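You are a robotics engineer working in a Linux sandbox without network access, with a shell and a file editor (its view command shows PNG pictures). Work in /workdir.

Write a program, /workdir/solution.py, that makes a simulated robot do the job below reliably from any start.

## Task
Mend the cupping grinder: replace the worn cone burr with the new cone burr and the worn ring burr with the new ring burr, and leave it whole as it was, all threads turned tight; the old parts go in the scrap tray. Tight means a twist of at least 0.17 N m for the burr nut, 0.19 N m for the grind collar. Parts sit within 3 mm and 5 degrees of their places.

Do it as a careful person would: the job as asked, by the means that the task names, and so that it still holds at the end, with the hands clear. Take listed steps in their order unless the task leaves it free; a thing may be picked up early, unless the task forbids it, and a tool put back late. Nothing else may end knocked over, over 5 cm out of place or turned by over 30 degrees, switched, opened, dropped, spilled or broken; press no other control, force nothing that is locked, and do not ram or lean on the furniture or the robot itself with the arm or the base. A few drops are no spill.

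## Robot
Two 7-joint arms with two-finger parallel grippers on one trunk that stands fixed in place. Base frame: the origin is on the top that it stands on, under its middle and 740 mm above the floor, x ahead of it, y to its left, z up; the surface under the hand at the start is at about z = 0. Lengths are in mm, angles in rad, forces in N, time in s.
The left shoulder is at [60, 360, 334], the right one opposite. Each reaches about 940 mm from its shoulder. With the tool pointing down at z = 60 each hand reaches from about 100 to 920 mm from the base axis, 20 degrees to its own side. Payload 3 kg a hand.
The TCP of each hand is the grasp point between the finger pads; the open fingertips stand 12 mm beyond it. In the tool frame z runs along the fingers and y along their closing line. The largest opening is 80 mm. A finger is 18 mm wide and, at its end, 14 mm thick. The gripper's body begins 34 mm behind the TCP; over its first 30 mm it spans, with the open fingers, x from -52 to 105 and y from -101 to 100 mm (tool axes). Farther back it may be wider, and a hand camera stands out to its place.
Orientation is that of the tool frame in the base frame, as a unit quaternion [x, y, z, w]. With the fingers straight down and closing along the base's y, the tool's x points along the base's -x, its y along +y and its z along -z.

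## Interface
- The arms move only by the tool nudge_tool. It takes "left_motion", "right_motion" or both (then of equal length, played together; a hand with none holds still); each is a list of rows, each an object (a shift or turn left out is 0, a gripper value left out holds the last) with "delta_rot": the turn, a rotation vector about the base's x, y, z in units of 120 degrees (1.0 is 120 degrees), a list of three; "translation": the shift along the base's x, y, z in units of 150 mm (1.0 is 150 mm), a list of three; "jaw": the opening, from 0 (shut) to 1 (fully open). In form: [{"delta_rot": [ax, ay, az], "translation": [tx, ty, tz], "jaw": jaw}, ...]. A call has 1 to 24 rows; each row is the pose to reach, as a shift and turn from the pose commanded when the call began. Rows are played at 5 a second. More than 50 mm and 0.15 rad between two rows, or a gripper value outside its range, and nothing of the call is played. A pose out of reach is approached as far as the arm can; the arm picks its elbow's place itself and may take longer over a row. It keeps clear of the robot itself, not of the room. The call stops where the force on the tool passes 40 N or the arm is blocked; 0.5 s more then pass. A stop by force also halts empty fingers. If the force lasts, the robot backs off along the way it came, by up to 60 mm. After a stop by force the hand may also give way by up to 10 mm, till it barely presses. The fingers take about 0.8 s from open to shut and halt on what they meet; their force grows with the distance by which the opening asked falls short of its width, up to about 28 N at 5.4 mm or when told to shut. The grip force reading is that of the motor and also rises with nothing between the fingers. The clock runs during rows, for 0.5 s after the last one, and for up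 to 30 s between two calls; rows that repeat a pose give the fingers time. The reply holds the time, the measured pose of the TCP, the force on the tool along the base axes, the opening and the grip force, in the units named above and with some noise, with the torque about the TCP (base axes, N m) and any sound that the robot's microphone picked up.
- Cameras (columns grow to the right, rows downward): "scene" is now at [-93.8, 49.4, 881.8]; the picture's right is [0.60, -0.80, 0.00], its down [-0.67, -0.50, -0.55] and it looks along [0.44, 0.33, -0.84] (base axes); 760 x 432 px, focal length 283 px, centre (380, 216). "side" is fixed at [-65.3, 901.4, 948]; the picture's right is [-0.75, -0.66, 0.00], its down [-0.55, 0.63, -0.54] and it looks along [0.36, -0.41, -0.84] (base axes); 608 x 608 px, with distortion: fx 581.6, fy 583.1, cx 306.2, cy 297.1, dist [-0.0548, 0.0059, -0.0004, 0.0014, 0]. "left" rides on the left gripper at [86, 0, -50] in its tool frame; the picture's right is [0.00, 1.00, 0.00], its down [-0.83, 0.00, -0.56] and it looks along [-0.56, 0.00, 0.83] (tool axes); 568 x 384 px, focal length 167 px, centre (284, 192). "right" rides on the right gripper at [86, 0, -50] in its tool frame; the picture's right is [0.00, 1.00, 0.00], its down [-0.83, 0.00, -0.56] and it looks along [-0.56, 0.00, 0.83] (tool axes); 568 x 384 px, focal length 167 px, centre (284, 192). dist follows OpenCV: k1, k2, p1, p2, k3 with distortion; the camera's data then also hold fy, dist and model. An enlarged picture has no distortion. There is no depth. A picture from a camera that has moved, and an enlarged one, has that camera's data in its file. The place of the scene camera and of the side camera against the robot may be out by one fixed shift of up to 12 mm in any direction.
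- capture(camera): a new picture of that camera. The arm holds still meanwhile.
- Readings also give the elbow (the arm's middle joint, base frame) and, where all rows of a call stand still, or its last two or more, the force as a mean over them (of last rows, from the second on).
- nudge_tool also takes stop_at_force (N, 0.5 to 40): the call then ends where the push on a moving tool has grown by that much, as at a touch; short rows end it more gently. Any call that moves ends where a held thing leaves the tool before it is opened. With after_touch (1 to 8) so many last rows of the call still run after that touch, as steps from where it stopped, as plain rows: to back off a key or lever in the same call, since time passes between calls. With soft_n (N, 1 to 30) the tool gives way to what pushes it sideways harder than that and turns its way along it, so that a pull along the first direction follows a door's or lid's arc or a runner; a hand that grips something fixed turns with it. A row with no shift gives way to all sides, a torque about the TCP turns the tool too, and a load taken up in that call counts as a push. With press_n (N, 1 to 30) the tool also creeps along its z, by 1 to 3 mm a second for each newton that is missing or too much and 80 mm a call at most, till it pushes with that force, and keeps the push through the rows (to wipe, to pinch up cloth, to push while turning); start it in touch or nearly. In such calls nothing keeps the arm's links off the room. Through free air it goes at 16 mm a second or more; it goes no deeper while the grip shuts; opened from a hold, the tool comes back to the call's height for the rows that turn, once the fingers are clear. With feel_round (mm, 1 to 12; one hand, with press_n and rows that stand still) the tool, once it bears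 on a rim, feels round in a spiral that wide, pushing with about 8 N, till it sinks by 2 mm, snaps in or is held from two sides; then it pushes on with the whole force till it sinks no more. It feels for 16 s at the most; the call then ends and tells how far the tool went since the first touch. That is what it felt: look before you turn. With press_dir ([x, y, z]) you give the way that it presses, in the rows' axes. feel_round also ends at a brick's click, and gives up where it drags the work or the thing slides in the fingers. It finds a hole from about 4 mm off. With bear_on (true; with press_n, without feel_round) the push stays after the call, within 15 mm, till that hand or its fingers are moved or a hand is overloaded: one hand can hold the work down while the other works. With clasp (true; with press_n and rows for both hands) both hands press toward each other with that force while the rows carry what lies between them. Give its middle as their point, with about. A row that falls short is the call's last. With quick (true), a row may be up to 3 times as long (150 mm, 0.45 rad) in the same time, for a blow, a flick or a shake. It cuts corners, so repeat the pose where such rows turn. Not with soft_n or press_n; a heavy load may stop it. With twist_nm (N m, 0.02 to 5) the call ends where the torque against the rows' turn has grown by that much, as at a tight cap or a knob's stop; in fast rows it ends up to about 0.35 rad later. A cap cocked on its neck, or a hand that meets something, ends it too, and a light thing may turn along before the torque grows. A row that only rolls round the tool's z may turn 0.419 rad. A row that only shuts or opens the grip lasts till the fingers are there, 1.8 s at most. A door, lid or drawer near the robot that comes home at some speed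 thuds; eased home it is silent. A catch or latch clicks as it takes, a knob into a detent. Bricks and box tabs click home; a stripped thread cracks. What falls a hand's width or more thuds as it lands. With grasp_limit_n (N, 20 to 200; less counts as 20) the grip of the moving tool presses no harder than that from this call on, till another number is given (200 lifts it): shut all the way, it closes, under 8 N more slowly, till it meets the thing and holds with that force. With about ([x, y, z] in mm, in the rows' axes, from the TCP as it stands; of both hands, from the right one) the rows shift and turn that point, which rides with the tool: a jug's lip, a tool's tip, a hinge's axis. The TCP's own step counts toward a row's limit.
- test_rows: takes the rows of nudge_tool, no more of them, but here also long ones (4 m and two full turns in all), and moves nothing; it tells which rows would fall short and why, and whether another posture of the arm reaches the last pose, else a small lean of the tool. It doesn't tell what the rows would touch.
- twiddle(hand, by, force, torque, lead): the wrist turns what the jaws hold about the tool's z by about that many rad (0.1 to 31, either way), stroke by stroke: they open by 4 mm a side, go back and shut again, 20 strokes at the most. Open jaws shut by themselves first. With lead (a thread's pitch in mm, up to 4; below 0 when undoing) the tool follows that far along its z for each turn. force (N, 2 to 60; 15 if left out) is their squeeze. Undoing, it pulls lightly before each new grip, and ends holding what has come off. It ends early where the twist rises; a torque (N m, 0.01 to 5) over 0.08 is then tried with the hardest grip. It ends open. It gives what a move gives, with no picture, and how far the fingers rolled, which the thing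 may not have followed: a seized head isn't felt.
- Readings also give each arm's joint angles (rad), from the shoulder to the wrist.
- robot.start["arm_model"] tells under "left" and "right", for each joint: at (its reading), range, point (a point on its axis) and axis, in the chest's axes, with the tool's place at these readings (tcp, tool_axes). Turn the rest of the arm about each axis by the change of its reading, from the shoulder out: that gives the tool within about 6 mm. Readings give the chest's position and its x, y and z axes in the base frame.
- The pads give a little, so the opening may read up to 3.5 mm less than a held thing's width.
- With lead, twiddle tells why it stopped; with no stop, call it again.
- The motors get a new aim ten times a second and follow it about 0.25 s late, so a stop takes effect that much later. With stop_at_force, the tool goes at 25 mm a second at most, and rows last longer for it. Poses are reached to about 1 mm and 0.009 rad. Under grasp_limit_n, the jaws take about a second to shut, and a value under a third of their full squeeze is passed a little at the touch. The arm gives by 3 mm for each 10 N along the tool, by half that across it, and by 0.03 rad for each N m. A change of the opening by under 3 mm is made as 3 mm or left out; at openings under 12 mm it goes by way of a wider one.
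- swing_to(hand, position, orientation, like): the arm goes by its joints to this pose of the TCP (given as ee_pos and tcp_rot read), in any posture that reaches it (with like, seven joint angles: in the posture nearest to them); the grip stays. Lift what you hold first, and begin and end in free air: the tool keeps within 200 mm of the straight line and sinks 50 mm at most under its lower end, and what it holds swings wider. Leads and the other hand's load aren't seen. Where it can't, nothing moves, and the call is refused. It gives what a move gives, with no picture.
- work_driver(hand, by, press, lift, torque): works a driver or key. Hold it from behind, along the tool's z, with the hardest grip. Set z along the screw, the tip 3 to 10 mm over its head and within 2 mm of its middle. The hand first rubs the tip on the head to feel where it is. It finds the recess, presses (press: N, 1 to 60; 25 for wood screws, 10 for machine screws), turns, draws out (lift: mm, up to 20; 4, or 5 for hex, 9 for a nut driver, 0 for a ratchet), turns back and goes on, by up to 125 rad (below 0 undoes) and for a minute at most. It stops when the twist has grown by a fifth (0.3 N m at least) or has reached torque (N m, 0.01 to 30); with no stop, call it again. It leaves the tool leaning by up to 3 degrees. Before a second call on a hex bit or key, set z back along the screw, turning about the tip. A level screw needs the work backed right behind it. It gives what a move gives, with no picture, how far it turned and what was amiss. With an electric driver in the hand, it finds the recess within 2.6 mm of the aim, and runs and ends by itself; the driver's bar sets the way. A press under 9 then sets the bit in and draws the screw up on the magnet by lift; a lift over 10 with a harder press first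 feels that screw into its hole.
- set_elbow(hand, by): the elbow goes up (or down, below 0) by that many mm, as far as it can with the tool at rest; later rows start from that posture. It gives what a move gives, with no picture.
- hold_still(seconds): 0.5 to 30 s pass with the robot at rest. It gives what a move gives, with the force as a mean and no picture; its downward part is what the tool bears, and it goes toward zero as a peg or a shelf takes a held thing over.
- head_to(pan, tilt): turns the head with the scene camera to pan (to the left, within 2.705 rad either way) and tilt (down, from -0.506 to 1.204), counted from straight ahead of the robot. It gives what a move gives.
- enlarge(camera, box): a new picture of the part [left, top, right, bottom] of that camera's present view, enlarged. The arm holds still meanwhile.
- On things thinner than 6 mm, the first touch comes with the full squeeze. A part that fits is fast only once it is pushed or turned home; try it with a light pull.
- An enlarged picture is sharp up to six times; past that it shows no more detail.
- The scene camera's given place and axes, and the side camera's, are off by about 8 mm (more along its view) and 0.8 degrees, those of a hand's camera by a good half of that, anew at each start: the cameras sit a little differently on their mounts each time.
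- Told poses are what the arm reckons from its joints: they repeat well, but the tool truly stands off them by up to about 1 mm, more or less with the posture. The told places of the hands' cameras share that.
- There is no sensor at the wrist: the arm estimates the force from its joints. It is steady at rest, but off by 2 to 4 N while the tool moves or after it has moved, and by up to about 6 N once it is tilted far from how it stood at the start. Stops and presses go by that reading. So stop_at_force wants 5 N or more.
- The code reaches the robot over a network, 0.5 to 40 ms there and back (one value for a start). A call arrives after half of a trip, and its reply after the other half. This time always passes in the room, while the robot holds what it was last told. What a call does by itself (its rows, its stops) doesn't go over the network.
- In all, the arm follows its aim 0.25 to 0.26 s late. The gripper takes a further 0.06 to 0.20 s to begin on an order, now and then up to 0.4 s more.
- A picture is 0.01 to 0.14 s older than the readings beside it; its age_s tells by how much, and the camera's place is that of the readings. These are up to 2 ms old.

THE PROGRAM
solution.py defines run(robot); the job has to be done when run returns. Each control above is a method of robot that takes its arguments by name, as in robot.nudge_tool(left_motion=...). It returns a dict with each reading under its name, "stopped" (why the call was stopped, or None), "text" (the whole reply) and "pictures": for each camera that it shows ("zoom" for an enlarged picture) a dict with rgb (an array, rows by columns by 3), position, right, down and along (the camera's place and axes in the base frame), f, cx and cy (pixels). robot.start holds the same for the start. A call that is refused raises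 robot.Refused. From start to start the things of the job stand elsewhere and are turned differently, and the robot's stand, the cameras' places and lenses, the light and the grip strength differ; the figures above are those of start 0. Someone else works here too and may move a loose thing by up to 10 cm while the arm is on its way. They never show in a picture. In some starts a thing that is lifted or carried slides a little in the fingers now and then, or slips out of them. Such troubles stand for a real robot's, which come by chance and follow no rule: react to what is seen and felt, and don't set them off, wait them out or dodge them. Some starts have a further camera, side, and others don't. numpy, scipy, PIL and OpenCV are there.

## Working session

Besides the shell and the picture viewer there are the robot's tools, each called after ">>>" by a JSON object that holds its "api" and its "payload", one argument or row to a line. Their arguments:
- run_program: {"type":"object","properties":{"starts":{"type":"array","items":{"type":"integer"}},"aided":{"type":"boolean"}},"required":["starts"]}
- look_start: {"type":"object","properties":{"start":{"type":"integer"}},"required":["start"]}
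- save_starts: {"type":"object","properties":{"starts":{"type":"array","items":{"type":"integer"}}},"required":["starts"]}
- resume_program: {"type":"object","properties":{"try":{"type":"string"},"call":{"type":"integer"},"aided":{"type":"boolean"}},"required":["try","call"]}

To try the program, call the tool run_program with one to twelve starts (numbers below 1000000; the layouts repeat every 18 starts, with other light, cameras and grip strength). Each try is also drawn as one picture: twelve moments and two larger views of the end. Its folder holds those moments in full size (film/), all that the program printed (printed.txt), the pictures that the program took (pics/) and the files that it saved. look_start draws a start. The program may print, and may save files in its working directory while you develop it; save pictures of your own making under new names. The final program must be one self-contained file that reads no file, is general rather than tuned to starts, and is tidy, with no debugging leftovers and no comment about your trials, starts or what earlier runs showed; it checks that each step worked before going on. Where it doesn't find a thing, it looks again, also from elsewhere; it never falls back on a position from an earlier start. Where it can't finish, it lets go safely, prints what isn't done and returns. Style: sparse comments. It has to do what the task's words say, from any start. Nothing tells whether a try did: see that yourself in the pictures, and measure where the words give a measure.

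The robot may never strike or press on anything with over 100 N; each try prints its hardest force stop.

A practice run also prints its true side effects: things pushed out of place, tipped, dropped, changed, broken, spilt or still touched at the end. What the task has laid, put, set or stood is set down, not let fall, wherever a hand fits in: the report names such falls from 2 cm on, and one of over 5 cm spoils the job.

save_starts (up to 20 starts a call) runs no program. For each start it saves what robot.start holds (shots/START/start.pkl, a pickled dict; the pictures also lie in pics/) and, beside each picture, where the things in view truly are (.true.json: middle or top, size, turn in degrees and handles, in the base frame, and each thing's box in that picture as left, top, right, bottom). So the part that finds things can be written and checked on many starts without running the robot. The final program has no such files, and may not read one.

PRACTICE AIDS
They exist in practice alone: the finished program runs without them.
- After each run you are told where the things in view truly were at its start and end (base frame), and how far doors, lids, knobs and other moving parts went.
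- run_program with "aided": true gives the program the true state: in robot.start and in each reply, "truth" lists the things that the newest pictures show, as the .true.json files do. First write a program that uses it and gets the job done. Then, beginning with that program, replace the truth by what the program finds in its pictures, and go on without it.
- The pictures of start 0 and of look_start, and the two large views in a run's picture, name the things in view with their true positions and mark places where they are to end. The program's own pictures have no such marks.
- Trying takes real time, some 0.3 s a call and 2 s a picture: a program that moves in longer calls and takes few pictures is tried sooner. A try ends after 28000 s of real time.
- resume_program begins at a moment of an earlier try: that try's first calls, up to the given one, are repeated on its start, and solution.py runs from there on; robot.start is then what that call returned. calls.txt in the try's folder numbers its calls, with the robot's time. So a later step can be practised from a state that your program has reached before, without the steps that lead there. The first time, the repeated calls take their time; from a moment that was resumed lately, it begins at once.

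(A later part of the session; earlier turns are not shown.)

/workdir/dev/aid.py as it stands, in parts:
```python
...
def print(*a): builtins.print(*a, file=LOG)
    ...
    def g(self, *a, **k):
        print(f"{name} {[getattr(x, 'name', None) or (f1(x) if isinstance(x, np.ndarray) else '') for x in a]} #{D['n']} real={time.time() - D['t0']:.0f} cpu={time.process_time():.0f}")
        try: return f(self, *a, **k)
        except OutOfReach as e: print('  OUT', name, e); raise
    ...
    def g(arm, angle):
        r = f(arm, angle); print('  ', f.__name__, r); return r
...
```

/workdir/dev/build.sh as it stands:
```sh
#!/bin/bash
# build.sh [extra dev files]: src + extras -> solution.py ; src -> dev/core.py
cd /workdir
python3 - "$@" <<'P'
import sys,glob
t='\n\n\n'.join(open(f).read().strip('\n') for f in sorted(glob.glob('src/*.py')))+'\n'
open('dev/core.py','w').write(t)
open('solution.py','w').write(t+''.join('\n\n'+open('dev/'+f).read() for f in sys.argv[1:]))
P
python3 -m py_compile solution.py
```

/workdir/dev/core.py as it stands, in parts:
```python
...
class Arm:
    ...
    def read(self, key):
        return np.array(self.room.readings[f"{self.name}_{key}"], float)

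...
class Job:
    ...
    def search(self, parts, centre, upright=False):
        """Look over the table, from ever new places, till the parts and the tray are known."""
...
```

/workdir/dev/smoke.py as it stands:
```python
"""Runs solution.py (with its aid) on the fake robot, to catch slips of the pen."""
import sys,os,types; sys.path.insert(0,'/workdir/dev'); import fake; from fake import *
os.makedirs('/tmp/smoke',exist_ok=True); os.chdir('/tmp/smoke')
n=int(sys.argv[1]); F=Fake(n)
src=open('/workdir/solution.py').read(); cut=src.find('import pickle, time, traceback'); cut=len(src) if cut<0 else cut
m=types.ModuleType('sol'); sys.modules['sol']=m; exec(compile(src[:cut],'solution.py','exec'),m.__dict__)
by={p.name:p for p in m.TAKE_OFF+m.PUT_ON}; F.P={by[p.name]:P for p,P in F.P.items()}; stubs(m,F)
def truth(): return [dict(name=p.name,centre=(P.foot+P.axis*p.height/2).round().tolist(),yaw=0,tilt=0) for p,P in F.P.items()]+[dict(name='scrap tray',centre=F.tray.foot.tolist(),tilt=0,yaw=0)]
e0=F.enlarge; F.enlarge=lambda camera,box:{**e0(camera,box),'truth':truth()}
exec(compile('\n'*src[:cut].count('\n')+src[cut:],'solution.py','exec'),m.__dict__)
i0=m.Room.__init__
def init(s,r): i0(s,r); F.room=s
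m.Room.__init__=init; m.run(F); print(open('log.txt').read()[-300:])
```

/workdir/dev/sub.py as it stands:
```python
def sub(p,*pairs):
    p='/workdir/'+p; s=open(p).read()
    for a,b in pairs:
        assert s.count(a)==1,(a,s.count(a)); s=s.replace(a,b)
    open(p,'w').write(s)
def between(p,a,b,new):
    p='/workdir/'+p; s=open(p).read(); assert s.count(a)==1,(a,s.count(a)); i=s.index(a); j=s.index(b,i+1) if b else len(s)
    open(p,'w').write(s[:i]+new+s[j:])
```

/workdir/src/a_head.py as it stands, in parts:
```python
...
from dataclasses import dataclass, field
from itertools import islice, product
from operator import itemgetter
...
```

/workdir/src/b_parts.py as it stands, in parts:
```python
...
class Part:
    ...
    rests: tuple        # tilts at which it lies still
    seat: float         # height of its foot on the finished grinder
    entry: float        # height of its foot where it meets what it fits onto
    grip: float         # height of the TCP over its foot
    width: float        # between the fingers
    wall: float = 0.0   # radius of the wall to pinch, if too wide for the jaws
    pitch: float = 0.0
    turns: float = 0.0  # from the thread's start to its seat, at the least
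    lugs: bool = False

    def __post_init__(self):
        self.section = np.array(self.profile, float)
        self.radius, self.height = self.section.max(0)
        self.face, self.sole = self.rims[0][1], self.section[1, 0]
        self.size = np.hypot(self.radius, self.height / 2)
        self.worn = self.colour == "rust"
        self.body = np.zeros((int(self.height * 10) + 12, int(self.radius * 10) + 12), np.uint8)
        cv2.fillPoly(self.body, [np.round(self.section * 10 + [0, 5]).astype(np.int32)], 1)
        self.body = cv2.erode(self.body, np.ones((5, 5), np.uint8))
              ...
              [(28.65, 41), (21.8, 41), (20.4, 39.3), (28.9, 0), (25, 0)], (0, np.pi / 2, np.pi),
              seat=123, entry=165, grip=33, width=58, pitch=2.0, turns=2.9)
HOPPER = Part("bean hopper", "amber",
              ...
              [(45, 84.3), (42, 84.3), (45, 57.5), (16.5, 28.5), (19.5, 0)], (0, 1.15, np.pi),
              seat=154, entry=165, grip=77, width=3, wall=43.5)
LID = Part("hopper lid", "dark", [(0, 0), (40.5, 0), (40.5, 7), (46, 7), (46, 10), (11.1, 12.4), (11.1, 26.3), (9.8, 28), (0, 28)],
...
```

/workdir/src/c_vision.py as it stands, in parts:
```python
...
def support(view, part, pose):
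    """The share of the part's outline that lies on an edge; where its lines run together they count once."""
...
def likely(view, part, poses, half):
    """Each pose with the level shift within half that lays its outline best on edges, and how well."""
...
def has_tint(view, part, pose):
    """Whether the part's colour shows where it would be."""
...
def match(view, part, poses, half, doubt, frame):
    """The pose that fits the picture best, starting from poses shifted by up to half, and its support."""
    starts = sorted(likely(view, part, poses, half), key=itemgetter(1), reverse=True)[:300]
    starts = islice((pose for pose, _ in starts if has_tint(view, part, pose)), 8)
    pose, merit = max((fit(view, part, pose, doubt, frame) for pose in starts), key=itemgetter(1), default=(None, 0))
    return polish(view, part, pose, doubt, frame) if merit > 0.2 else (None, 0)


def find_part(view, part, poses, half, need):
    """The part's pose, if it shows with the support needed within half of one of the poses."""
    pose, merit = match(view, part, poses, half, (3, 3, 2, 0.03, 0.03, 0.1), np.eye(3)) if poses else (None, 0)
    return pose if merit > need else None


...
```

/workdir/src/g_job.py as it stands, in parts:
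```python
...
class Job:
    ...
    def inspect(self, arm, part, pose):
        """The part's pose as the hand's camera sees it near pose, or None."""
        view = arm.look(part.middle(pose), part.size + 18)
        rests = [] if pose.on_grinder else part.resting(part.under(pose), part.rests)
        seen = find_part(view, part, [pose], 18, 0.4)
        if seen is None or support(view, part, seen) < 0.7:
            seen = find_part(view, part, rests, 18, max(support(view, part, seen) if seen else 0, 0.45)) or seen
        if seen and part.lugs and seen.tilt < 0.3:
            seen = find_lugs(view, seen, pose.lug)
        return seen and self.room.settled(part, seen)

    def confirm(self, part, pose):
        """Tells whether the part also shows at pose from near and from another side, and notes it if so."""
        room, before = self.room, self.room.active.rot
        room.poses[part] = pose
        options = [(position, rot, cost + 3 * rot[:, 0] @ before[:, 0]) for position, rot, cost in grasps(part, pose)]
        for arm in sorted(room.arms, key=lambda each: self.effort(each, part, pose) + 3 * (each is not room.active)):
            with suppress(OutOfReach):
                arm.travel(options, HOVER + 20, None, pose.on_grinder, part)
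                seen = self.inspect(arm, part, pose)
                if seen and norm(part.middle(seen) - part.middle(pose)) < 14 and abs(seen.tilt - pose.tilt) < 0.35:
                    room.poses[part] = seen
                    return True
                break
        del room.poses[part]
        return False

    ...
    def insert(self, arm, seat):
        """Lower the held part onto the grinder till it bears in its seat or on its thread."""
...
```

```bash
cd /workdir/dev; cat > /tmp/ed.py <<'E'
import sys; sys.path.insert(0,'/workdir/dev')
from sub import *
sub('src/c_vision.py',('''    starts = sorted(likely(view, part, poses, half), key=itemgetter(1), reverse=True)[:300]
    starts = islice((pose for pose, _ in starts if has_tint(view, part, pose)), 8)
''','''    by_tilt = {}
    for pose, _ in sorted(likely(view, part, poses, half), key=itemgetter(1), reverse=True):
        by_tilt.setdefault(round(pose.tilt, 1), []).append(pose)
    starts = [pose for alike in by_tilt.values() for pose in islice(filter(partial(has_tint, view, part), alike[:200]), 6)]
'''))
sub('src/a_head.py',('from itertools','from functools import partial\nfrom itertools'))
sub('src/g_job.py',('''        seen = find_part(view, part, [pose], 18, 0.4)
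        if seen is None or support(view, part, seen) < 0.7:
            seen = find_part(view, part, rests, 18, max(support(view, part, seen) if seen else 0, 0.45)) or seen
''','''        seen = find_part(view, part, [pose, *rests], 18, 0.4 if pose.on_grinder else part.plain)
'''))
sub('src/b_parts.py',('''    lugs: bool = False
''','''    lugs: bool = False
    plain: float = 0.52  # share of its outline that must show for it to count as found
'''),('pitch=2.0, turns=2.9)','pitch=2.0, turns=2.9, plain=0.48)'),('width=3, wall=43.5)','width=3, wall=43.5, plain=0.42)'))
E
python3 /tmp/ed.py; ./build.sh aid.py; OMP_NUM_THREADS=1 python3 t_re.py '026*' | grep -v grinder; python3 smoke.py 5
```

```text
hopper lid table 18 [0.82 0.86 0.89]
bean hopper table 17 [0.52 0.55 0.58]
grind collar table 15 [0.57 0.59 0.65]
worn ring burr table 10 [0.83 0.85 0.86]
burr nut table 20 [0.84 0.86 0.9 ]
worn cone burr table 10 [0.73 0.81 0.89]
new cone burr table 38 [0.63 0.74 0.85]
new ring burr table 46 [0.58 0.77 0.81]
missed
('54', 139, 'grind collar', 1, np.True_, np.True_, 0.48, 0.51, 1, np.float64(3.2), True, np.True_)
('54', 188, 'worn ring burr', 1, np.True_, False, 0, 0, None, np.float64(4.3), True, np.True_)
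('54', 190, 'worn ring burr', 1, np.True_, False, 0, 0, None, np.float64(4.3), True, np.True_)
('54', 237, 'worn cone burr', 1, np.True_, np.False_, 0.39, 0.39, 1, np.float64(5.0), True, np.True_)
('58', 498, 'grind collar', 1, np.True_, np.True_, 0.49, 0.5, 1, np.float64(3.2), True, np.True_)
('59', 79, 'grind collar', 1, np.True_, np.True_, 0.49, 0.56, 1, np.float64(3.2), True, np.True_)
('69', 86, 'grind collar', 1, np.True_, np.True_, 0.47, 0.5, 1, np.float64(3.2), True, np.True_)
false
('54', 65, 'new cone burr', 35, np.False_, np.False_, 0.41, 0.41, 105, np.float64(2.5), True, np.False_)
('54', 73, 'new cone burr', 35, np.False_, np.False_, 0.41, 0.46, 106, np.float64(3.3), True, np.False_)
('54', 77, 'new cone burr', 35, np.False_, np.False_, 0.42, 0.48, 105, np.float64(2.1), True, np.False_)
('54', 78, 'new cone burr', 35, np.False_, np.False_, 0.43, 0.43, 105, np.float64(2.0), True, np.False_)
('54', 186, 'grind collar', 35, np.False_, np.False_, 0.49, 0.69, 85, np.float64(2.7), True, np.False_)
('59', 368, 'new ring burr', 35, np.False_, np.False_, 0.46, 0.58, 89, np.float64(2.4), True, np.False_)
('59', 372, 'new ring burr', 35, np.False_, np.False_, 0.44, 0.47, 90, np.float64(2.2), True, np.False_)
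('59', 380, 'new ring burr', 35, np.False_, np.False_, 0.48, 0.69, 90, np.float64(4.5), True, np.False_)
('59', 382, 'new ring burr', 35, np.False_, np.False_, 0.46, 0.68, 90, np.float64(4.5), True, np.False_)
('65', 376, 'new ring burr', 35, np.False_, np.False_, 0.41, 0.68, 93, np.float64(2.2), True, np.False_)
('65', 384, 'new ring burr', 35, np.False_, np.False_, 0.47, 0.66, 90, np.float64(1.8), True, np.False_)
('70', 49, 'new cone burr', 35, np.False_, np.False_, 0.41, 0.34, 105, np.float64(2.3), True, np.False_)
('70', 78, 'new cone burr', 35, np.False_, np.False_, 0.51, 0.57, 105, np.float64(2.3), True, np.False_)
FINISHED 470 calls, real 34 #89 force; #107 force; #155 force; #175 force; #238 force; #256 force; #280 force; #298 force; #366 force; #388 force; #406 force; #448 force; #465 force
45.0] yaw=0 tilt=0 err=[-0.0 0.0 -0.0]
  #469 t=660 l swing e=[0.0 0.0 0.0] dq=0.00 p=[419.3 626.8 396.4] yaw=0.99 tilt=0.00 F=[0.0 0.0 0.0] Tz=0.00 o=31.0 g=0 m=0.77  
  #470 t=662 l swing e=[0.0 0.0 0.0] dq=0.00 p=[-140.3 797.9 486.1] yaw=1.20 tilt=0.00 F=[0.0 0.0 0.0] Tz=0.00 o=31.0 g=0 m=0.86  
```

```bash
cd /workdir/dev; python3 - <<'E'
from sub import *
sub('src/g_job.py',(' < 14 and abs(seen.tilt - pose.tilt) < 0.35:',' < 14:'))
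E
./build.sh aid.py
```

```text
(no output)
```

>>> {"api": "run_program", "payload": {
  "starts": [72,73,74,75,77,79,82,83,84,85,88,89],
  "aided": true
}}

```text
start 72: the program ran to its end; ended at 864 s after 582 calls; force stops 0; side effects: none; picture: runs/028_start72/film.png
truly, at the start (base frame, mm): new cone burr middle [181.0, 697.0, 11.0], turned -49.0 degrees; new ring burr middle [368.0, 564.0, 11.0], turned 19.0 degrees; bean hopper middle [356.0, 400.0, 196.0], turned -90.0 degrees; hopper lid middle [356.0, 400.0, 245.0], turned -90.0 degrees; grind collar middle [356.0, 400.0, 144.0], turned -90.0 degrees; scrap tray top [320.0, 207.0, 4.0], turned -73.0 degrees; grinder leaflet middle [616.0, 431.0, 133.0], turned -98.0 degrees
truly, at the end (base frame, mm): new cone burr middle [356.0, 401.0, 140.0], turned 168.0 degrees; new ring burr middle [356.0, 400.0, 140.0], turned -91.0 degrees; bean hopper middle [356.0, 400.0, 196.0], turned -119.0 degrees; hopper lid middle [356.0, 400.0, 245.0], turned -30.0 degrees; grind collar middle [356.0, 400.0, 144.0], turned 141.0 degrees; worn cone burr middle [330.0, 179.0, 15.0], turned -90.0 degrees; worn ring burr middle [307.0, 226.0, 15.0], turned 90.0 degrees; scrap tray top [320.0, 207.0, 4.0], turned -73.0 degrees
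FINISHED 577 calls, real 1286

start 73: the program ran to its end; ended at 734 s after 495 calls; force stops 3, the hardest at 50 N; side effects: none; picture: runs/028_start73/film.png
truly, at the start (base frame, mm): new cone burr middle [297.0, 242.0, 11.0], turned 117.0 degrees; new ring burr middle [221.0, 179.0, 11.0], turned -25.0 degrees; bean hopper middle [306.0, 50.0, 196.0], turned -90.0 degrees; hopper lid middle [306.0, 50.0, 245.0], turned -90.0 degrees; grind collar middle [306.0, 50.0, 144.0], turned -90.0 degrees; scrap tray top [237.0, -217.0, 4.0], turned -59.0 degrees; grinder leaflet middle [522.0, 153.0, 133.0], turned -100.0 degrees
truly, at the end (base frame, mm): new cone burr middle [306.0, 50.0, 140.0], turned 42.0 degrees; new ring burr middle [306.0, 50.0, 140.0], turned 90.0 degrees; bean hopper middle [306.0, 50.0, 196.0], turned -150.0 degrees; hopper lid middle [306.0, 50.0, 245.0], turned -60.0 degrees; grind collar middle [306.0, 50.0, 144.0], turned 101.0 degrees; worn cone burr middle [265.0, -235.0, 15.0], turned 180.0 degrees; worn ring burr middle [223.0, -208.0, 15.0], turned -135.0 degrees; scrap tray top [237.0, -217.0, 4.0], turned -59.0 degrees
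FINISHED 490 calls, real 1117 #441 stopped in row 5 (right hand): the force on the tool passed its limit at 40 N (the reading; #447 stopped in row 4 (right hand): the force on the tool passed its limit at 50 N (the reading; #449 stopped in row 2 (right hand): the force on the tool passed its limit at 48 N (the reading

start 74: the program ran to its end; ended at 812 s after 548 calls; force stops 0; side effects: none; picture: runs/028_start74/film.png
truly, at the start (base frame, mm): new cone burr middle [221.0, 166.0, 11.0], turned 61.0 degrees; new ring burr middle [195.0, 332.0, 11.0], turned 26.0 degrees; bean hopper middle [306.0, 50.0, 196.0], turned -90.0 degrees; hopper lid middle [306.0, 50.0, 245.0], turned -90.0 degrees; grind collar middle [306.0, 50.0, 144.0], turned -90.0 degrees; scrap tray top [295.0, -187.0, 4.0], turned -93.0 degrees; grinder leaflet middle [496.0, -48.0, 133.0], turned -94.0 degrees
truly, at the end (base frame, mm): new cone burr middle [306.0, 50.0, 140.0], turned -12.0 degrees; new ring burr middle [306.0, 50.0, 140.0], turned 91.0 degrees; bean hopper middle [306.0, 50.0, 196.0], turned -44.0 degrees; hopper lid middle [306.0, 50.0, 245.0], turned -75.0 degrees; grind collar middle [306.0, 50.0, 144.0], turned -27.0 degrees; worn cone burr middle [297.0, -158.0, 15.0], turned 60.0 degrees; worn ring burr middle [288.0, -212.0, 15.0], turned 105.0 degrees; scrap tray top [295.0, -187.0, 4.0], turned -93.0 degrees
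FINISHED 537 calls, real 1238

start 75: the program ran to its end; ended at 723 s after 497 calls; force stops 0; side effects: none; picture: runs/028_start75/film.png
truly, at the start (base frame, mm): new cone burr middle [124.0, 158.0, 11.0], turned -179.0 degrees; new ring burr middle [264.0, 196.0, 11.0], turned -73.0 degrees; bean hopper middle [306.0, 50.0, 196.0], turned -90.0 degrees; hopper lid middle [306.0, 50.0, 245.0], turned -90.0 degrees; grind collar middle [306.0, 50.0, 144.0], turned -90.0 degrees; scrap tray top [292.0, -187.0, 4.0], turned -109.0 degrees
truly, at the end (base frame, mm): new cone burr middle [306.0, 50.0, 140.0], turned 177.0 degrees; new ring burr middle [306.0, 51.0, 140.0], turned -90.0 degrees; bean hopper middle [306.0, 51.0, 196.0], turned -90.0 degrees; hopper lid middle [306.0, 51.0, 245.0], turned -45.0 degrees; grind collar middle [306.0, 50.0, 144.0], turned 67.0 degrees; worn cone burr middle [302.0, -158.0, 15.0], turned 45.0 degrees; worn ring burr middle [283.0, -209.0, 15.0], turned 0.0 degrees; scrap tray top [292.0, -187.0, 4.0], turned -109.0 degrees
FINISHED 492 calls, real 1100

start 77: the program ran to its end; ended at 837 s after 556 calls; force stops 0; side effects: none; picture: runs/028_start77/film.png
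truly, at the start (base frame, mm): new cone burr middle [280.0, 305.0, 11.0], turned -77.0 degrees; new ring burr middle [167.0, 455.0, 11.0], turned -27.0 degrees; bean hopper middle [356.0, 100.0, 196.0], turned -90.0 degrees; hopper lid middle [356.0, 100.0, 245.0], turned -90.0 degrees; grind collar middle [356.0, 100.0, 144.0], turned -90.0 degrees; scrap tray top [392.0, -239.0, 4.0], turned -64.0 degrees
truly, at the end (base frame, mm): new cone burr middle [356.0, 100.0, 140.0], turned -77.0 degrees; new ring burr middle [356.0, 100.0, 140.0], turned 88.0 degrees; bean hopper middle [356.0, 101.0, 196.0], turned 180.0 degrees; hopper lid middle [356.0, 100.0, 245.0], turned -75.0 degrees; grind collar middle [356.0, 100.0, 144.0], turned -105.0 degrees; worn cone burr middle [404.0, -266.0, 15.0], turned -15.0 degrees; worn ring burr middle [389.0, -217.0, 15.0], turned 135.0 degrees; scrap tray top [392.0, -239.0, 4.0], turned -64.0 degrees
FINISHED 555 calls, real 1281

start 79: the program ran to its end; ended at 769 s after 512 calls; force stops 0; side effects: none; picture: runs/028_start79/film.png
truly, at the start (base frame, mm): new cone burr middle [353.0, 357.0, 11.0], turned -109.0 degrees; new ring burr middle [371.0, 287.0, 11.0], turned 148.0 degrees; bean hopper middle [356.0, 100.0, 196.0], turned -90.0 degrees; hopper lid middle [356.0, 100.0, 245.0], turned -90.0 degrees; grind collar middle [356.0, 100.0, 144.0], turned -90.0 degrees; scrap tray top [219.0, -216.0, 4.0], turned -93.0 degrees; grinder leaflet middle [582.0, 185.0, 133.0], turned -95.0 degrees
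truly, at the end (base frame, mm): new cone burr middle [356.0, 100.0, 140.0], turned -34.0 degrees; new ring burr middle [356.0, 100.0, 140.0], turned -90.0 degrees; bean hopper middle [356.0, 100.0, 196.0], turned -90.0 degrees; hopper lid middle [356.0, 100.0, 245.0], turned -90.0 degrees; grind collar middle [356.0, 100.0, 144.0], turned 158.0 degrees; worn cone burr middle [217.0, -247.0, 15.0], turned 135.0 degrees; worn ring burr middle [223.0, -198.0, 15.0], turned 165.0 degrees; scrap tray top [219.0, -216.0, 4.0], turned -93.0 degrees
FINISHED 511 calls, real 1198

start 82: the program ran to its end; ended at 670 s after 397 calls; force stops 1, the hardest at 40 N; side effects: none; picture: runs/028_start82/film.png
truly, at the start (base frame, mm): new cone burr middle [365.0, 124.0, 11.0], turned -67.0 degrees; new ring burr middle [230.0, 135.0, 11.0], turned -27.0 degrees; bean hopper middle [356.0, 0.0, 196.0], turned -90.0 degrees; hopper lid middle [356.0, 0.0, 245.0], turned -90.0 degrees; grind collar middle [356.0, 0.0, 144.0], turned -90.0 degrees; scrap tray top [330.0, -184.0, 4.0], turned -67.0 degrees
truly, at the end (base frame, mm): new cone burr middle [356.0, 0.0, 140.0], turned -7.0 degrees; new ring burr middle [230.0, 135.0, 11.0], turned -27.0 degrees; bean hopper middle [176.0, -120.0, 42.0], turned -122.0 degrees; hopper lid middle [417.0, 340.0, 14.0], turned 73.0 degrees; grind collar middle [456.0, -140.0, 21.0], turned -30.0 degrees; worn cone burr middle [319.0, -157.0, 15.0], turned -150.0 degrees; worn ring burr middle [339.0, -207.0, 15.0], turned -120.0 degrees; scrap tray top [330.0, -184.0, 4.0], turned -67.0 degrees
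FAILED Trouble('the right arm met something') 395 calls, real 1097 #282 something slipped from the left hand; #282 recover burr nut; #382 stopped (right hand): the force on the tool passed its limit at 40 N (the readings are fro; #382 the right arm met something

start 83: the program ran to its end; ended at 823 s after 540 calls; force stops 0; side effects: none; picture: runs/028_start83/film.png
truly, at the start (base frame, mm): new cone burr middle [313.0, 520.0, 11.0], turned 172.0 degrees; new ring burr middle [97.0, 481.0, 11.0], turned -171.0 degrees; bean hopper middle [356.0, 200.0, 196.0], turned -90.0 degrees; hopper lid middle [356.0, 200.0, 245.0], turned -90.0 degrees; grind collar middle [356.0, 200.0, 144.0], turned -90.0 degrees; scrap tray top [414.0, -77.0, 4.0], turned -92.0 degrees; grinder leaflet middle [600.0, 121.0, 133.0], turned -92.0 degrees; scrap tray middle [414.0, -77.0, 11.0], turned -92.0 degrees
truly, at the end (base frame, mm): new cone burr middle [356.0, 200.0, 140.0], turned -53.0 degrees; new ring burr middle [356.0, 200.0, 140.0], turned 90.0 degrees; bean hopper middle [356.0, 200.0, 196.0], turned -91.0 degrees; hopper lid middle [356.0, 200.0, 245.0], turned -150.0 degrees; grind collar middle [356.0, 200.0, 144.0], turned -55.0 degrees; worn cone burr middle [413.0, -107.0, 15.0], turned 0.0 degrees; worn ring burr middle [420.0, -58.0, 15.0], turned -60.0 degrees; scrap tray top [414.0, -77.0, 4.0], turned -92.0 degrees
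FINISHED 538 calls, real 1194

start 84: the program ran to its end; ended at 800 s after 517 calls; force stops 5, the hardest at 40 N; side effects: none; picture: runs/028_start84/film.png
truly, at the start (base frame, mm): new cone burr middle [414.0, 215.0, 11.0], turned -90.0 degrees; new ring burr middle [186.0, 196.0, 11.0], turned -91.0 degrees; bean hopper middle [356.0, 0.0, 196.0], turned -90.0 degrees; hopper lid middle [356.0, 0.0, 245.0], turned -90.0 degrees; grind collar middle [356.0, 0.0, 144.0], turned -90.0 degrees; scrap tray top [284.0, -248.0, 4.0], turned -128.0 degrees; grinder leaflet middle [567.0, -87.0, 133.0], turned -97.0 degrees
truly, at the end (base frame, mm): new cone burr middle [356.0, 0.0, 140.0], turned -61.0 degrees; new ring burr middle [356.0, 0.0, 140.0], turned 90.0 degrees; bean hopper middle [356.0, 0.0, 196.0], turned -89.0 degrees; hopper lid middle [357.0, 0.0, 245.0], turned -105.0 degrees; grind collar middle [356.0, 0.0, 144.0], turned 137.0 degrees; worn cone burr middle [265.0, -271.0, 15.0], turned 120.0 degrees; worn ring burr middle [299.0, -234.0, 15.0], turned -135.0 degrees; scrap tray top [284.0, -248.0, 4.0], turned -128.0 degrees
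FINISHED 517 calls, real 1182 #124 the grind collar has slipped; #124 recover grind collar; #456 stopped in row 4 (right hand): the force on the tool passed its limit at 40 N (the reading; #459 stopped in row 3 (right hand): the force on the tool passed its limit at 40 N (the reading; #462 stopped in row 3 (right hand): the force on the tool passed its limit at 40 N (the reading; #465 stopped in row 3 (right hand): the force on the tool passed its limit at 40 N (the reading; #468 stopped in row 3 (right hand): the force on the tool passed its limit at 40 N (the reading

start 85: the program ran to its end; ended at 786 s after 547 calls; force stops 0; side effects: none; picture: runs/028_start85/film.png
truly, at the start (base frame, mm): new cone burr middle [304.0, 398.0, 11.0], turned 86.0 degrees; new ring burr middle [72.0, 114.0, 11.0], turned -14.0 degrees; bean hopper middle [256.0, 50.0, 196.0], turned -90.0 degrees; hopper lid middle [256.0, 50.0, 245.0], turned -90.0 degrees; grind collar middle [256.0, 50.0, 144.0], turned -90.0 degrees; scrap tray top [137.0, -220.0, 4.0], turned -63.0 degrees; grinder leaflet middle [444.0, 40.0, 133.0], turned -87.0 degrees
truly, at the end (base frame, mm): new cone burr middle [304.0, 398.0, 11.0], turned 86.0 degrees; new ring burr middle [72.0, 114.0, 11.0], turned -14.0 degrees; bean hopper middle [255.0, 209.0, 42.0], turned -76.0 degrees; hopper lid middle [416.0, -310.0, 14.0], turned 165.0 degrees; burr nut middle [276.0, -90.0, 7.0], turned -21.0 degrees; grind collar middle [316.0, 311.0, 21.0], turned -38.0 degrees; worn cone burr middle [276.0, -191.0, 11.0], turned 45.0 degrees; worn ring burr middle [125.0, -204.0, 15.0], turned -75.0 degrees; scrap tray top [137.0, -220.0, 4.0], turned -63.0 degrees
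FAILED OutOfReach('the left hand fell short') 499 calls, real 1238 #276 recover worn cone burr; #298 recover worn cone burr; #340 recover worn cone burr; #376 recover worn cone burr; #412 recover worn cone burr; #449 recover worn cone burr

start 88: the program ran to its end; ended at 917 s after 601 calls; force stops 0; side effects: none; picture: runs/028_start88/film.png
truly, at the start (base frame, mm): new cone burr middle [49.0, 661.0, 11.0], turned -1.0 degrees; new ring burr middle [374.0, 550.0, 11.0], turned -20.0 degrees; bean hopper middle [306.0, 350.0, 196.0], turned -90.0 degrees; hopper lid middle [306.0, 350.0, 245.0], turned -90.0 degrees; grind collar middle [306.0, 350.0, 144.0], turned -90.0 degrees; scrap tray top [249.0, 144.0, 4.0], turned -101.0 degrees
truly, at the end (base frame, mm): new cone burr middle [306.0, 350.0, 140.0], turned 179.0 degrees; new ring burr middle [306.0, 350.0, 140.0], turned 91.0 degrees; bean hopper middle [306.0, 350.0, 196.0], turned -91.0 degrees; hopper lid middle [306.0, 350.0, 245.0], turned -90.0 degrees; grind collar middle [306.0, 350.0, 144.0], turned -40.0 degrees; worn cone burr middle [243.0, 116.0, 15.0], turned 30.0 degrees; worn ring burr middle [248.0, 163.0, 15.0], turned -90.0 degrees; scrap tray top [249.0, 144.0, 4.0], turned -101.0 degrees
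FINISHED 598 calls, real 1427 #518 stopped in row 2 (right hand): it sank and bears again, or is held from two sides; the com

start 89: the program ran to its end; ended at 746 s after 504 calls; force stops 0; side effects: none; picture: runs/028_start89/film.png
truly, at the start (base frame, mm): new cone burr middle [96.0, 157.0, 11.0], turned 14.0 degrees; new ring burr middle [251.0, 315.0, 11.0], turned -56.0 degrees; bean hopper middle [306.0, 150.0, 196.0], turned -90.0 degrees; hopper lid middle [306.0, 150.0, 245.0], turned -90.0 degrees; grind collar middle [306.0, 150.0, 144.0], turned -90.0 degrees; scrap tray top [247.0, -153.0, 4.0], turned -111.0 degrees; grinder leaflet middle [534.0, 79.0, 133.0], turned -106.0 degrees
truly, at the end (base frame, mm): new cone burr middle [306.0, 150.0, 140.0], turned -166.0 degrees; new ring burr middle [306.0, 150.0, 140.0], turned -89.0 degrees; bean hopper middle [305.0, 150.0, 196.0], turned -91.0 degrees; hopper lid middle [306.0, 150.0, 245.0], turned -90.0 degrees; grind collar middle [306.0, 150.0, 144.0], turned -42.0 degrees; worn cone burr middle [257.0, -126.0, 15.0], turned -135.0 degrees; worn ring burr middle [236.0, -176.0, 15.0], turned 15.0 degrees; scrap tray top [247.0, -153.0, 4.0], turned -111.0 degrees
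FINISHED 502 calls, real 1171
```

```bash
cd /workdir/runs; grep -n -A32 -m1 '#433 ' 028_start73/log.txt | cut -c1-230; echo; grep -A36 -m1 '#447 ' 028_start84/log.txt | cut -c1-230
```

```text
498:  #433 t=656 r n2 d=[0.0 0.0 0.0] rz=0.00 jaw=72 p=[305.6 49.8 156.2] yaw=2.91 tilt=0.00 F=[-0.7 1.0 0.4] Tz=-0.14 o=71.6 g=0 m=0.56  
499-  #434 t=658 r n2 d=[0.0 0.0 0.0] rz=0.00 jaw=0 p=[305.6 49.8 156.1] yaw=2.91 tilt=0.00 F=[-0.8 0.9 0.4] Tz=-0.15 o=58.8 g=41 m=0.56  
500-   collar_resists False
501-  #435 t=659 r n5 d=[0.0 0.0 -0.2] rz=-0.50 p=[305.5 49.5 156.0] yaw=2.41 tilt=0.01 F=[1.1 -1.9 0.9] Tz=0.01 o=58.8 g=41 m=0.56  
502-  #436 t=660 r n2 d=[0.0 0.0 0.0] rz=0.00 jaw=72 p=[304.9 50.8 156.0] yaw=2.41 tilt=0.01 F=[-0.4 1.2 0.0] Tz=-0.01 o=71.6 g=0 m=0.57  
503-  #437 t=662 r n2 d=[0.0 0.0 0.0] rz=0.00 jaw=0 p=[304.7 50.5 155.9] yaw=2.41 tilt=0.00 F=[-0.4 -1.6 0.2] Tz=0.01 o=58.8 g=42 m=0.56  
504-   collar_resists False
505-  #438 t=663 r n5 d=[0.0 0.0 -0.2] rz=-0.50 p=[305.0 50.8 155.8] yaw=1.93 tilt=0.01 F=[0.4 0.0 -0.6] Tz=0.18 o=58.8 g=41 m=0.57  
506-  #439 t=664 r n2 d=[0.0 0.0 0.0] rz=0.00 jaw=72 p=[305.0 50.7 155.7] yaw=1.92 tilt=0.00 F=[-0.1 0.0 -1.0] Tz=-0.13 o=71.6 g=0 m=0.57  
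507-  #440 t=666 r n2 d=[0.0 0.0 0.0] rz=0.00 jaw=0 p=[304.8 51.4 156.0] yaw=1.91 tilt=0.01 F=[-0.5 0.1 -0.8] Tz=-0.09 o=58.8 g=41 m=0.56  
508-   collar_resists True
509-  #441 t=668 r n5 d=[0.0 0.0 -0.2] rz=-0.50 p=[305.2 58.2 156.2] yaw=1.56 tilt=0.01 F=[-1.1 0.4 -0.3] Tz=-0.07 o=58.6 g=40 m=0.58 STOP stopped in row 5 (right hand): the force on the tool passed its limit at 40 N (the readings
510-  #442 t=669 r n2 d=[0.0 0.0 0.0] rz=0.00 jaw=72 p=[305.2 58.2 156.2] yaw=1.56 tilt=0.01 F=[-1.6 0.2 -0.3] Tz=-0.12 o=72.5 g=0 m=0.58  
511-  #443 t=671 r n2 d=[0.0 0.0 0.0] rz=0.00 jaw=0 p=[305.2 58.2 156.2] yaw=1.56 tilt=0.01 F=[-1.7 0.3 -0.2] Tz=-0.10 o=58.6 g=41 m=0.58  
512-   collar_resists False
513-  #444 t=673 r n5 d=[0.0 0.0 -0.2] rz=-0.50 p=[311.4 61.4 156.9] yaw=1.08 tilt=0.02 F=[18.3 14.3 0.4] Tz=0.61 o=56.7 g=41 m=0.59  
514-  #445 t=674 r n2 d=[0.0 0.0 0.0] rz=0.00 jaw=72 p=[311.4 61.5 156.8] yaw=1.09 tilt=0.02 F=[-0.2 1.1 0.3] Tz=-0.22 o=71.6 g=0 m=0.59  
515-  #446 t=675 r n2 d=[0.0 0.0 0.0] rz=0.00 jaw=0 p=[311.4 61.5 156.8] yaw=1.09 tilt=0.02 F=[-0.1 1.0 0.4] Tz=-0.19 o=56.7 g=41 m=0.59  
516-   collar_resists True
517-  #447 t=677 r n5 d=[0.0 0.0 -0.2] rz=-0.50 p=[319.8 66.9 157.9] yaw=0.85 tilt=0.03 F=[2.5 4.3 0.4] Tz=0.22 o=51.0 g=40 m=0.61 STOP stopped in row 4 (right hand): the force on the tool passed its limit at 50 N (the readings ar
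518-  #448 t=679 r n2 d=[0.0 0.0 0.0] rz=0.00 jaw=72 p=[319.7 67.1 158.3] yaw=0.85 tilt=0.03 F=[-0.8 1.1 0.5] Tz=-0.07 o=72.2 g=0 m=0.62  
519-  #449 t=681 r n2 d=[0.0 0.0 0.0] rz=0.00 jaw=0 p=[331.4 77.8 164.1] yaw=0.85 tilt=0.06 F=[4.4 3.6 0.5] Tz=-0.08 o=0.0 g=32 m=0.65 STOP stopped in row 2 (right hand): the force on the tool passed its limit at 48 N (the reading
520-   collar_resists True
521-  #450 t=682 r n2 d=[0.0 0.0 0.0] rz=0.00 jaw=21 p=[331.5 77.8 163.8] yaw=0.85 tilt=0.05 F=[0.1 0.4 -0.2] Tz=-0.14 o=21.0 g=0 m=0.65  
522-  #451 t=684 r n4 d=[-1.6 -2.1 49.9] rz=0.00 p=[328.9 75.5 213.6] yaw=0.85 tilt=0.05 F=[-0.5 1.0 -0.8] Tz=-0.13 o=21.0 g=0 m=0.66  
523-  V452 grind collar n=1 half=18 s=0.44/0.4 got=[303.9 50.0 144.5] tilt=1 truth=[306.0 50.0 144.0] yaw=101 tilt=0 err=[-2.1 0.0 0.5]
524-install ['bean hopper'] #452 real=1053 cpu=58
525-take ['bean hopper', ''] #452 real=1053 cpu=58
526-  #453 t=685 r swing e=[-0.3 -0.3 -0.1] dq=0.07 p=[327.7 75.5 263.7] yaw=0.85 tilt=0.06 F=[-1.2 0.1 -0.7] Tz=-0.12 o=21.0 g=0 m=0.71  
527-  #454 t=688 r swing e=[-0.1 -0.1 -0.4] dq=0.61 p=[356.6 -80.7 126.6] yaw=2.36 tilt=0.00 F=[-0.2 1.0 -0.2] Tz=-0.14 o=21.0 g=0 m=0.33  
528-  V455 bean hopper n=35 half=18 s=0.62/0.42 got=[325.9 -110.2 42.6] tilt=0 truth=[327.0 -110.0 42.0] yaw=-60 tilt=0 err=[-1.1 -0.2 0.6]
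529-  #456 t=690 r n2 d=[0.0 0.0 0.0] rz=0.00 jaw=30 p=[356.6 -80.5 126.6] yaw=2.36 tilt=0.00 F=[-0.2 1.1 -0.2] Tz=-0.16 o=30.0 g=0 m=0.33  
530-  #457 t=690 r n1 d=[-0.2 1.3 -28.0] rz=0.00 p=[356.1 -79.5 99.3] yaw=2.36 tilt=0.00 F=[0.1 -0.1 0.8] Tz=-0.20 o=30.0 g=0 m=0.33  

  #447 t=704 r n5 d=[0.0 0.0 -0.2] rz=-0.50 p=[356.3 -0.0 156.8] yaw=2.78 tilt=0.01 F=[0.5 -0.4 0.0] Tz=0.02 o=58.7 g=43 m=0.52  
  #448 t=705 r n2 d=[0.0 0.0 0.0] rz=0.00 jaw=72 p=[356.3 -0.0 156.8] yaw=2.78 tilt=0.01 F=[0.8 -0.4 -0.1] Tz=0.03 o=71.7 g=0 m=0.52  
  #449 t=707 r n2 d=[0.0 0.0 0.0] rz=0.00 jaw=0 p=[356.3 -0.0 156.7] yaw=2.78 tilt=0.01 F=[0.8 -0.4 -0.1] Tz=0.04 o=58.7 g=43 m=0.52  
   collar_resists False
  #450 t=708 r n5 d=[0.0 0.0 -0.2] rz=-0.50 p=[356.3 -0.1 156.6] yaw=2.28 tilt=0.01 F=[-0.8 -0.3 -0.3] Tz=-0.01 o=58.7 g=43 m=0.52  
  #451 t=710 r n2 d=[0.0 0.0 0.0] rz=0.00 jaw=72 p=[356.3 -0.1 156.5] yaw=2.28 tilt=0.01 F=[-0.3 -0.4 -0.4] Tz=0.02 o=71.7 g=0 m=0.52  
  #452 t=711 r n2 d=[0.0 0.0 0.0] rz=0.00 jaw=0 p=[356.3 -0.1 156.5] yaw=2.28 tilt=0.01 F=[-0.6 -0.6 -0.3] Tz=0.02 o=58.7 g=43 m=0.52  
   collar_resists False
  #453 t=713 r n5 d=[0.0 0.0 -0.2] rz=-0.50 p=[356.2 -0.2 156.4] yaw=1.79 tilt=0.01 F=[1.9 -1.1 -0.9] Tz=0.17 o=58.7 g=43 m=0.52  
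  #454 t=714 r n2 d=[0.0 0.0 0.0] rz=0.00 jaw=72 p=[356.2 -0.2 156.4] yaw=1.78 tilt=0.01 F=[1.7 -0.6 -1.1] Tz=-0.10 o=71.7 g=0 m=0.52  
  #455 t=716 r n2 d=[0.0 0.0 0.0] rz=0.00 jaw=0 p=[356.2 -0.1 156.3] yaw=1.78 tilt=0.01 F=[1.7 -0.7 -0.9] Tz=-0.11 o=58.7 g=43 m=0.52  
   collar_resists True
  #456 t=717 r n5 d=[0.0 0.0 -0.2] rz=-0.50 p=[356.3 0.8 156.2] yaw=1.59 tilt=0.00 F=[-0.8 -0.2 -2.1] Tz=0.06 o=57.9 g=39 m=0.53 STOP stopped in row 4 (right hand): the force on the tool passed its limit at 40 N (the readings are 
  #457 t=718 r n2 d=[0.0 0.0 0.0] rz=0.00 jaw=72 p=[356.3 0.8 156.2] yaw=1.59 tilt=0.00 F=[-0.7 -0.6 -2.2] Tz=-0.06 o=71.7 g=0 m=0.53  
  #458 t=720 r n2 d=[0.0 0.0 0.0] rz=0.00 jaw=0 p=[356.3 0.8 156.2] yaw=1.59 tilt=0.00 F=[-0.7 -0.7 -2.2] Tz=-0.05 o=57.6 g=43 m=0.53  
   collar_resists False
  #459 t=721 r n5 d=[0.0 0.0 -0.2] rz=-0.50 p=[356.2 1.7 156.3] yaw=1.56 tilt=0.01 F=[-0.5 -0.8 -2.3] Tz=0.10 o=58.1 g=44 m=0.53 STOP stopped in row 3 (right hand): the force on the tool passed its limit at 40 N (the readings are 
  #460 t=722 r n2 d=[0.0 0.0 0.0] rz=0.00 jaw=72 p=[356.2 1.7 156.3] yaw=1.56 tilt=0.01 F=[0.0 -1.0 -2.4] Tz=0.02 o=72.2 g=0 m=0.53  
  #461 t=724 r n2 d=[0.0 0.0 0.0] rz=0.00 jaw=0 p=[356.2 1.7 156.2] yaw=1.56 tilt=0.01 F=[-0.2 -1.0 -2.5] Tz=0.06 o=58.1 g=43 m=0.53  
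   collar_resists False
  #462 t=725 r n5 d=[0.0 0.0 -0.2] rz=-0.50 p=[356.2 2.5 156.2] yaw=1.52 tilt=0.00 F=[-0.3 -2.0 -1.5] Tz=0.14 o=58.3 g=43 m=0.53 STOP stopped in row 3 (right hand): the force on the tool passed its limit at 40 N (the readings are 
  #463 t=726 r n2 d=[0.0 0.0 0.0] rz=0.00 jaw=72 p=[356.2 2.5 156.2] yaw=1.52 tilt=0.00 F=[-0.5 -2.2 -1.6] Tz=0.07 o=72.4 g=0 m=0.53  
  #464 t=728 r n2 d=[0.0 0.0 0.0] rz=0.00 jaw=0 p=[356.2 2.5 156.2] yaw=1.52 tilt=0.00 F=[-0.5 -2.2 -1.5] Tz=0.07 o=58.3 g=43 m=0.53  
   collar_resists False
  #465 t=729 r n5 d=[0.0 0.0 -0.2] rz=-0.50 p=[356.4 3.7 156.3] yaw=1.49 tilt=0.00 F=[0.6 -1.7 -2.0] Tz=0.10 o=58.5 g=43 m=0.53 STOP stopped in row 3 (right hand): the force on the tool passed its limit at 40 N (the readings are f
  #466 t=730 r n2 d=[0.0 0.0 0.0] rz=0.00 jaw=72 p=[356.4 3.7 156.2] yaw=1.49 tilt=0.00 F=[0.5 -2.1 -2.1] Tz=0.05 o=71.5 g=0 m=0.53  
  #467 t=731 r n2 d=[0.0 0.0 0.0] rz=0.00 jaw=0 p=[356.4 3.7 156.2] yaw=1.49 tilt=0.00 F=[0.6 -2.1 -1.9] Tz=0.05 o=58.5 g=43 m=0.53  
   collar_resists False
  #468 t=732 r n5 d=[0.0 0.0 -0.2] rz=-0.50 p=[356.8 5.0 156.1] yaw=1.44 tilt=0.00 F=[1.0 -2.0 -2.7] Tz=-0.07 o=58.5 g=42 m=0.54 STOP stopped in row 3 (right hand): the force on the tool passed its limit at 40 N (the readings are 
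  #469 t=734 r n2 d=[0.0 0.0 0.0] rz=0.00 jaw=72 p=[356.8 5.0 156.1] yaw=1.44 tilt=0.00 F=[0.7 -2.6 -2.6] Tz=-0.03 o=71.5 g=0 m=0.54  
  #470 t=735 r n2 d=[0.0 0.0 0.0] rz=0.00 jaw=0 p=[356.8 5.0 156.1] yaw=1.44 tilt=0.00 F=[0.6 -2.4 -2.7] Tz=-0.04 o=58.5 g=43 m=0.54  
   collar_resists False
  #471 t=737 r n5 d=[0.0 0.0 -0.2] rz=-0.50 p=[362.3 8.5 156.7] yaw=0.96 tilt=0.01 F=[17.1 8.6 0.2] Tz=0.93 o=57.9 g=39 m=0.55  
  #472 t=738 r n2 d=[0.0 0.0 0.0] rz=0.00 jaw=72 p=[362.4 8.4 156.6] yaw=0.96 tilt=0.01 F=[-0.2 -2.1 0.3] Tz=0.10 o=71.7 g=0 m=0.55  
  #473 t=740 r n2 d=[0.0 0.0 0.0] rz=0.00 jaw=0 p=[362.4 8.5 156.6] yaw=0.96 tilt=0.01 F=[-0.3 -1.9 0.3] Tz=0.11 o=57.9 g=43 m=0.55  
   collar_resists True
  #474 t=742 r n5 d=[0.0 0.0 -0.2] rz=-0.50 p=[363.2 3.3 157.5] yaw=0.45 tilt=0.00 F=[16.7 -6.4 1.6] Tz=0.52 o=57.6 g=43 m=0.54  
```

```bash
cd /workdir/runs; grep -A150 -m1 '#274 ' 028_start82/log.txt | cut -c1-200 | sed 's/F=\[[^]]*\] Tz=[-0-9.]* //' | head -190
```

```text
(no output)
```

```bash
cd /workdir/runs; python3 - <<'E'
import re,glob
for f in sorted(glob.glob('02[68]_*/log.txt')):
    L=open(f).read().split('\n'); out=[]
    for i,l in enumerate(L):
        if 'collar_resists' in l:
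            a,b=L[i-3],L[i-2]; g=lambda s,k: float(re.search(k+r'=([-0-9.]+)',s).group(1)); F=[float(x) for x in re.search(r'F=\[([^]]*)\]',a).group(1).split()]
            out.append('%.2f/%.0fN%s'%(g(a,'Tz')-g(b,'Tz'),(F[0]**2+F[1]**2)**.5,'!'*('STOP' in a))); gr=g(a,' g')
    if out: print(f[:11],gr,' '.join(out[-7:]), len(out))
E
grep -n 'TROUBLE\|recover\|search' 028_start82/log.txt | head -20
```

```text
026_start58 44.0 -0.04/2N -0.02/1N 0.02/7N 0.00/5N 0.25/5N 1.21/6N 0.71/6N 7
026_start60 34.0 -0.03/1N 0.02/1N 0.02/3N 0.05/1N 0.30/5N 0.53/3N 6
026_start62 38.0 -0.01/2N 0.00/2N -0.06/4N 0.02/4N 0.31/5N 1.07/5N 6
026_start63 33.0 -0.02/5N 0.03/9N 0.04/9N 0.05/9N 0.32/12N 0.52/1N 6
026_start69 36.0 0.00/8N 0.03/5N -0.01/8N 0.00/9N 0.32/11N 0.78/3N 6
028_start72 29.0 -0.02/1N 0.01/4N 0.00/6N -0.01/5N 0.25/7N 0.79/4N 0.59/2N 7
028_start73 40.0 0.02/3N 0.00/3N 0.02/2N 0.31/0N 0.05/1N! 0.83/23N 0.29/5N! 8
028_start74 34.0 -0.03/0N 0.20/4N -0.01/6N -0.02/7N 0.37/12N 1.16/5N 6
028_start75 24.0 0.00/2N -0.01/2N 0.01/1N 0.00/2N 0.27/1N 0.60/4N 6
028_start77 24.0 0.02/10N 0.03/9N 0.03/8N 0.27/5N 0.26/6N 0.78/4N 0.56/4N 8
028_start79 29.0 -0.04/0N -0.02/1N 0.06/4N 0.35/1N 0.21/5N 0.66/1N 0.82/2N 8
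028_start83 44.0 0.00/1N -0.04/2N 0.03/2N 0.02/4N 0.31/4N 0.78/1N 6
028_start84 43.0 0.12/1N! 0.08/1N! 0.07/2N! 0.05/2N! -0.04/2N! 0.83/19N 0.42/18N 12
028_start88 37.0 0.01/4N -0.13/3N 0.12/4N -0.04/1N 0.49/1N 1.16/7N 6
028_start89 24.0 0.01/3N -0.03/4N -0.02/1N 0.00/1N 0.26/1N 0.51/2N 0.63/4N 7
45:search ['', '[355.5 0.1 0.0]'] #38 real=83 cpu=5
280:search ['', '[329.4 -184.7 0.0]'] #242 real=638 cpu=48
328:  TROUBLE something slipped from the left hand
329:recover ['burr nut'] #282 real=728 cpu=53
332:search ['', '[270.4 -5.3 184.5]'] #284 real=730 cpu=53
409:  TROUBLE the right arm met something
410:search_grinder ['burr nut', ''] #382 real=1060 cpu=174
415:TRACE work:1716 > work:1578 > persist:1697 > persist:1572 > recover:1690 > g:1685 > recover:1566 > find_again:1244 > g:1685 > search:1222 > confirm:1189 > travel:884 > follow:874 > swing:852
```

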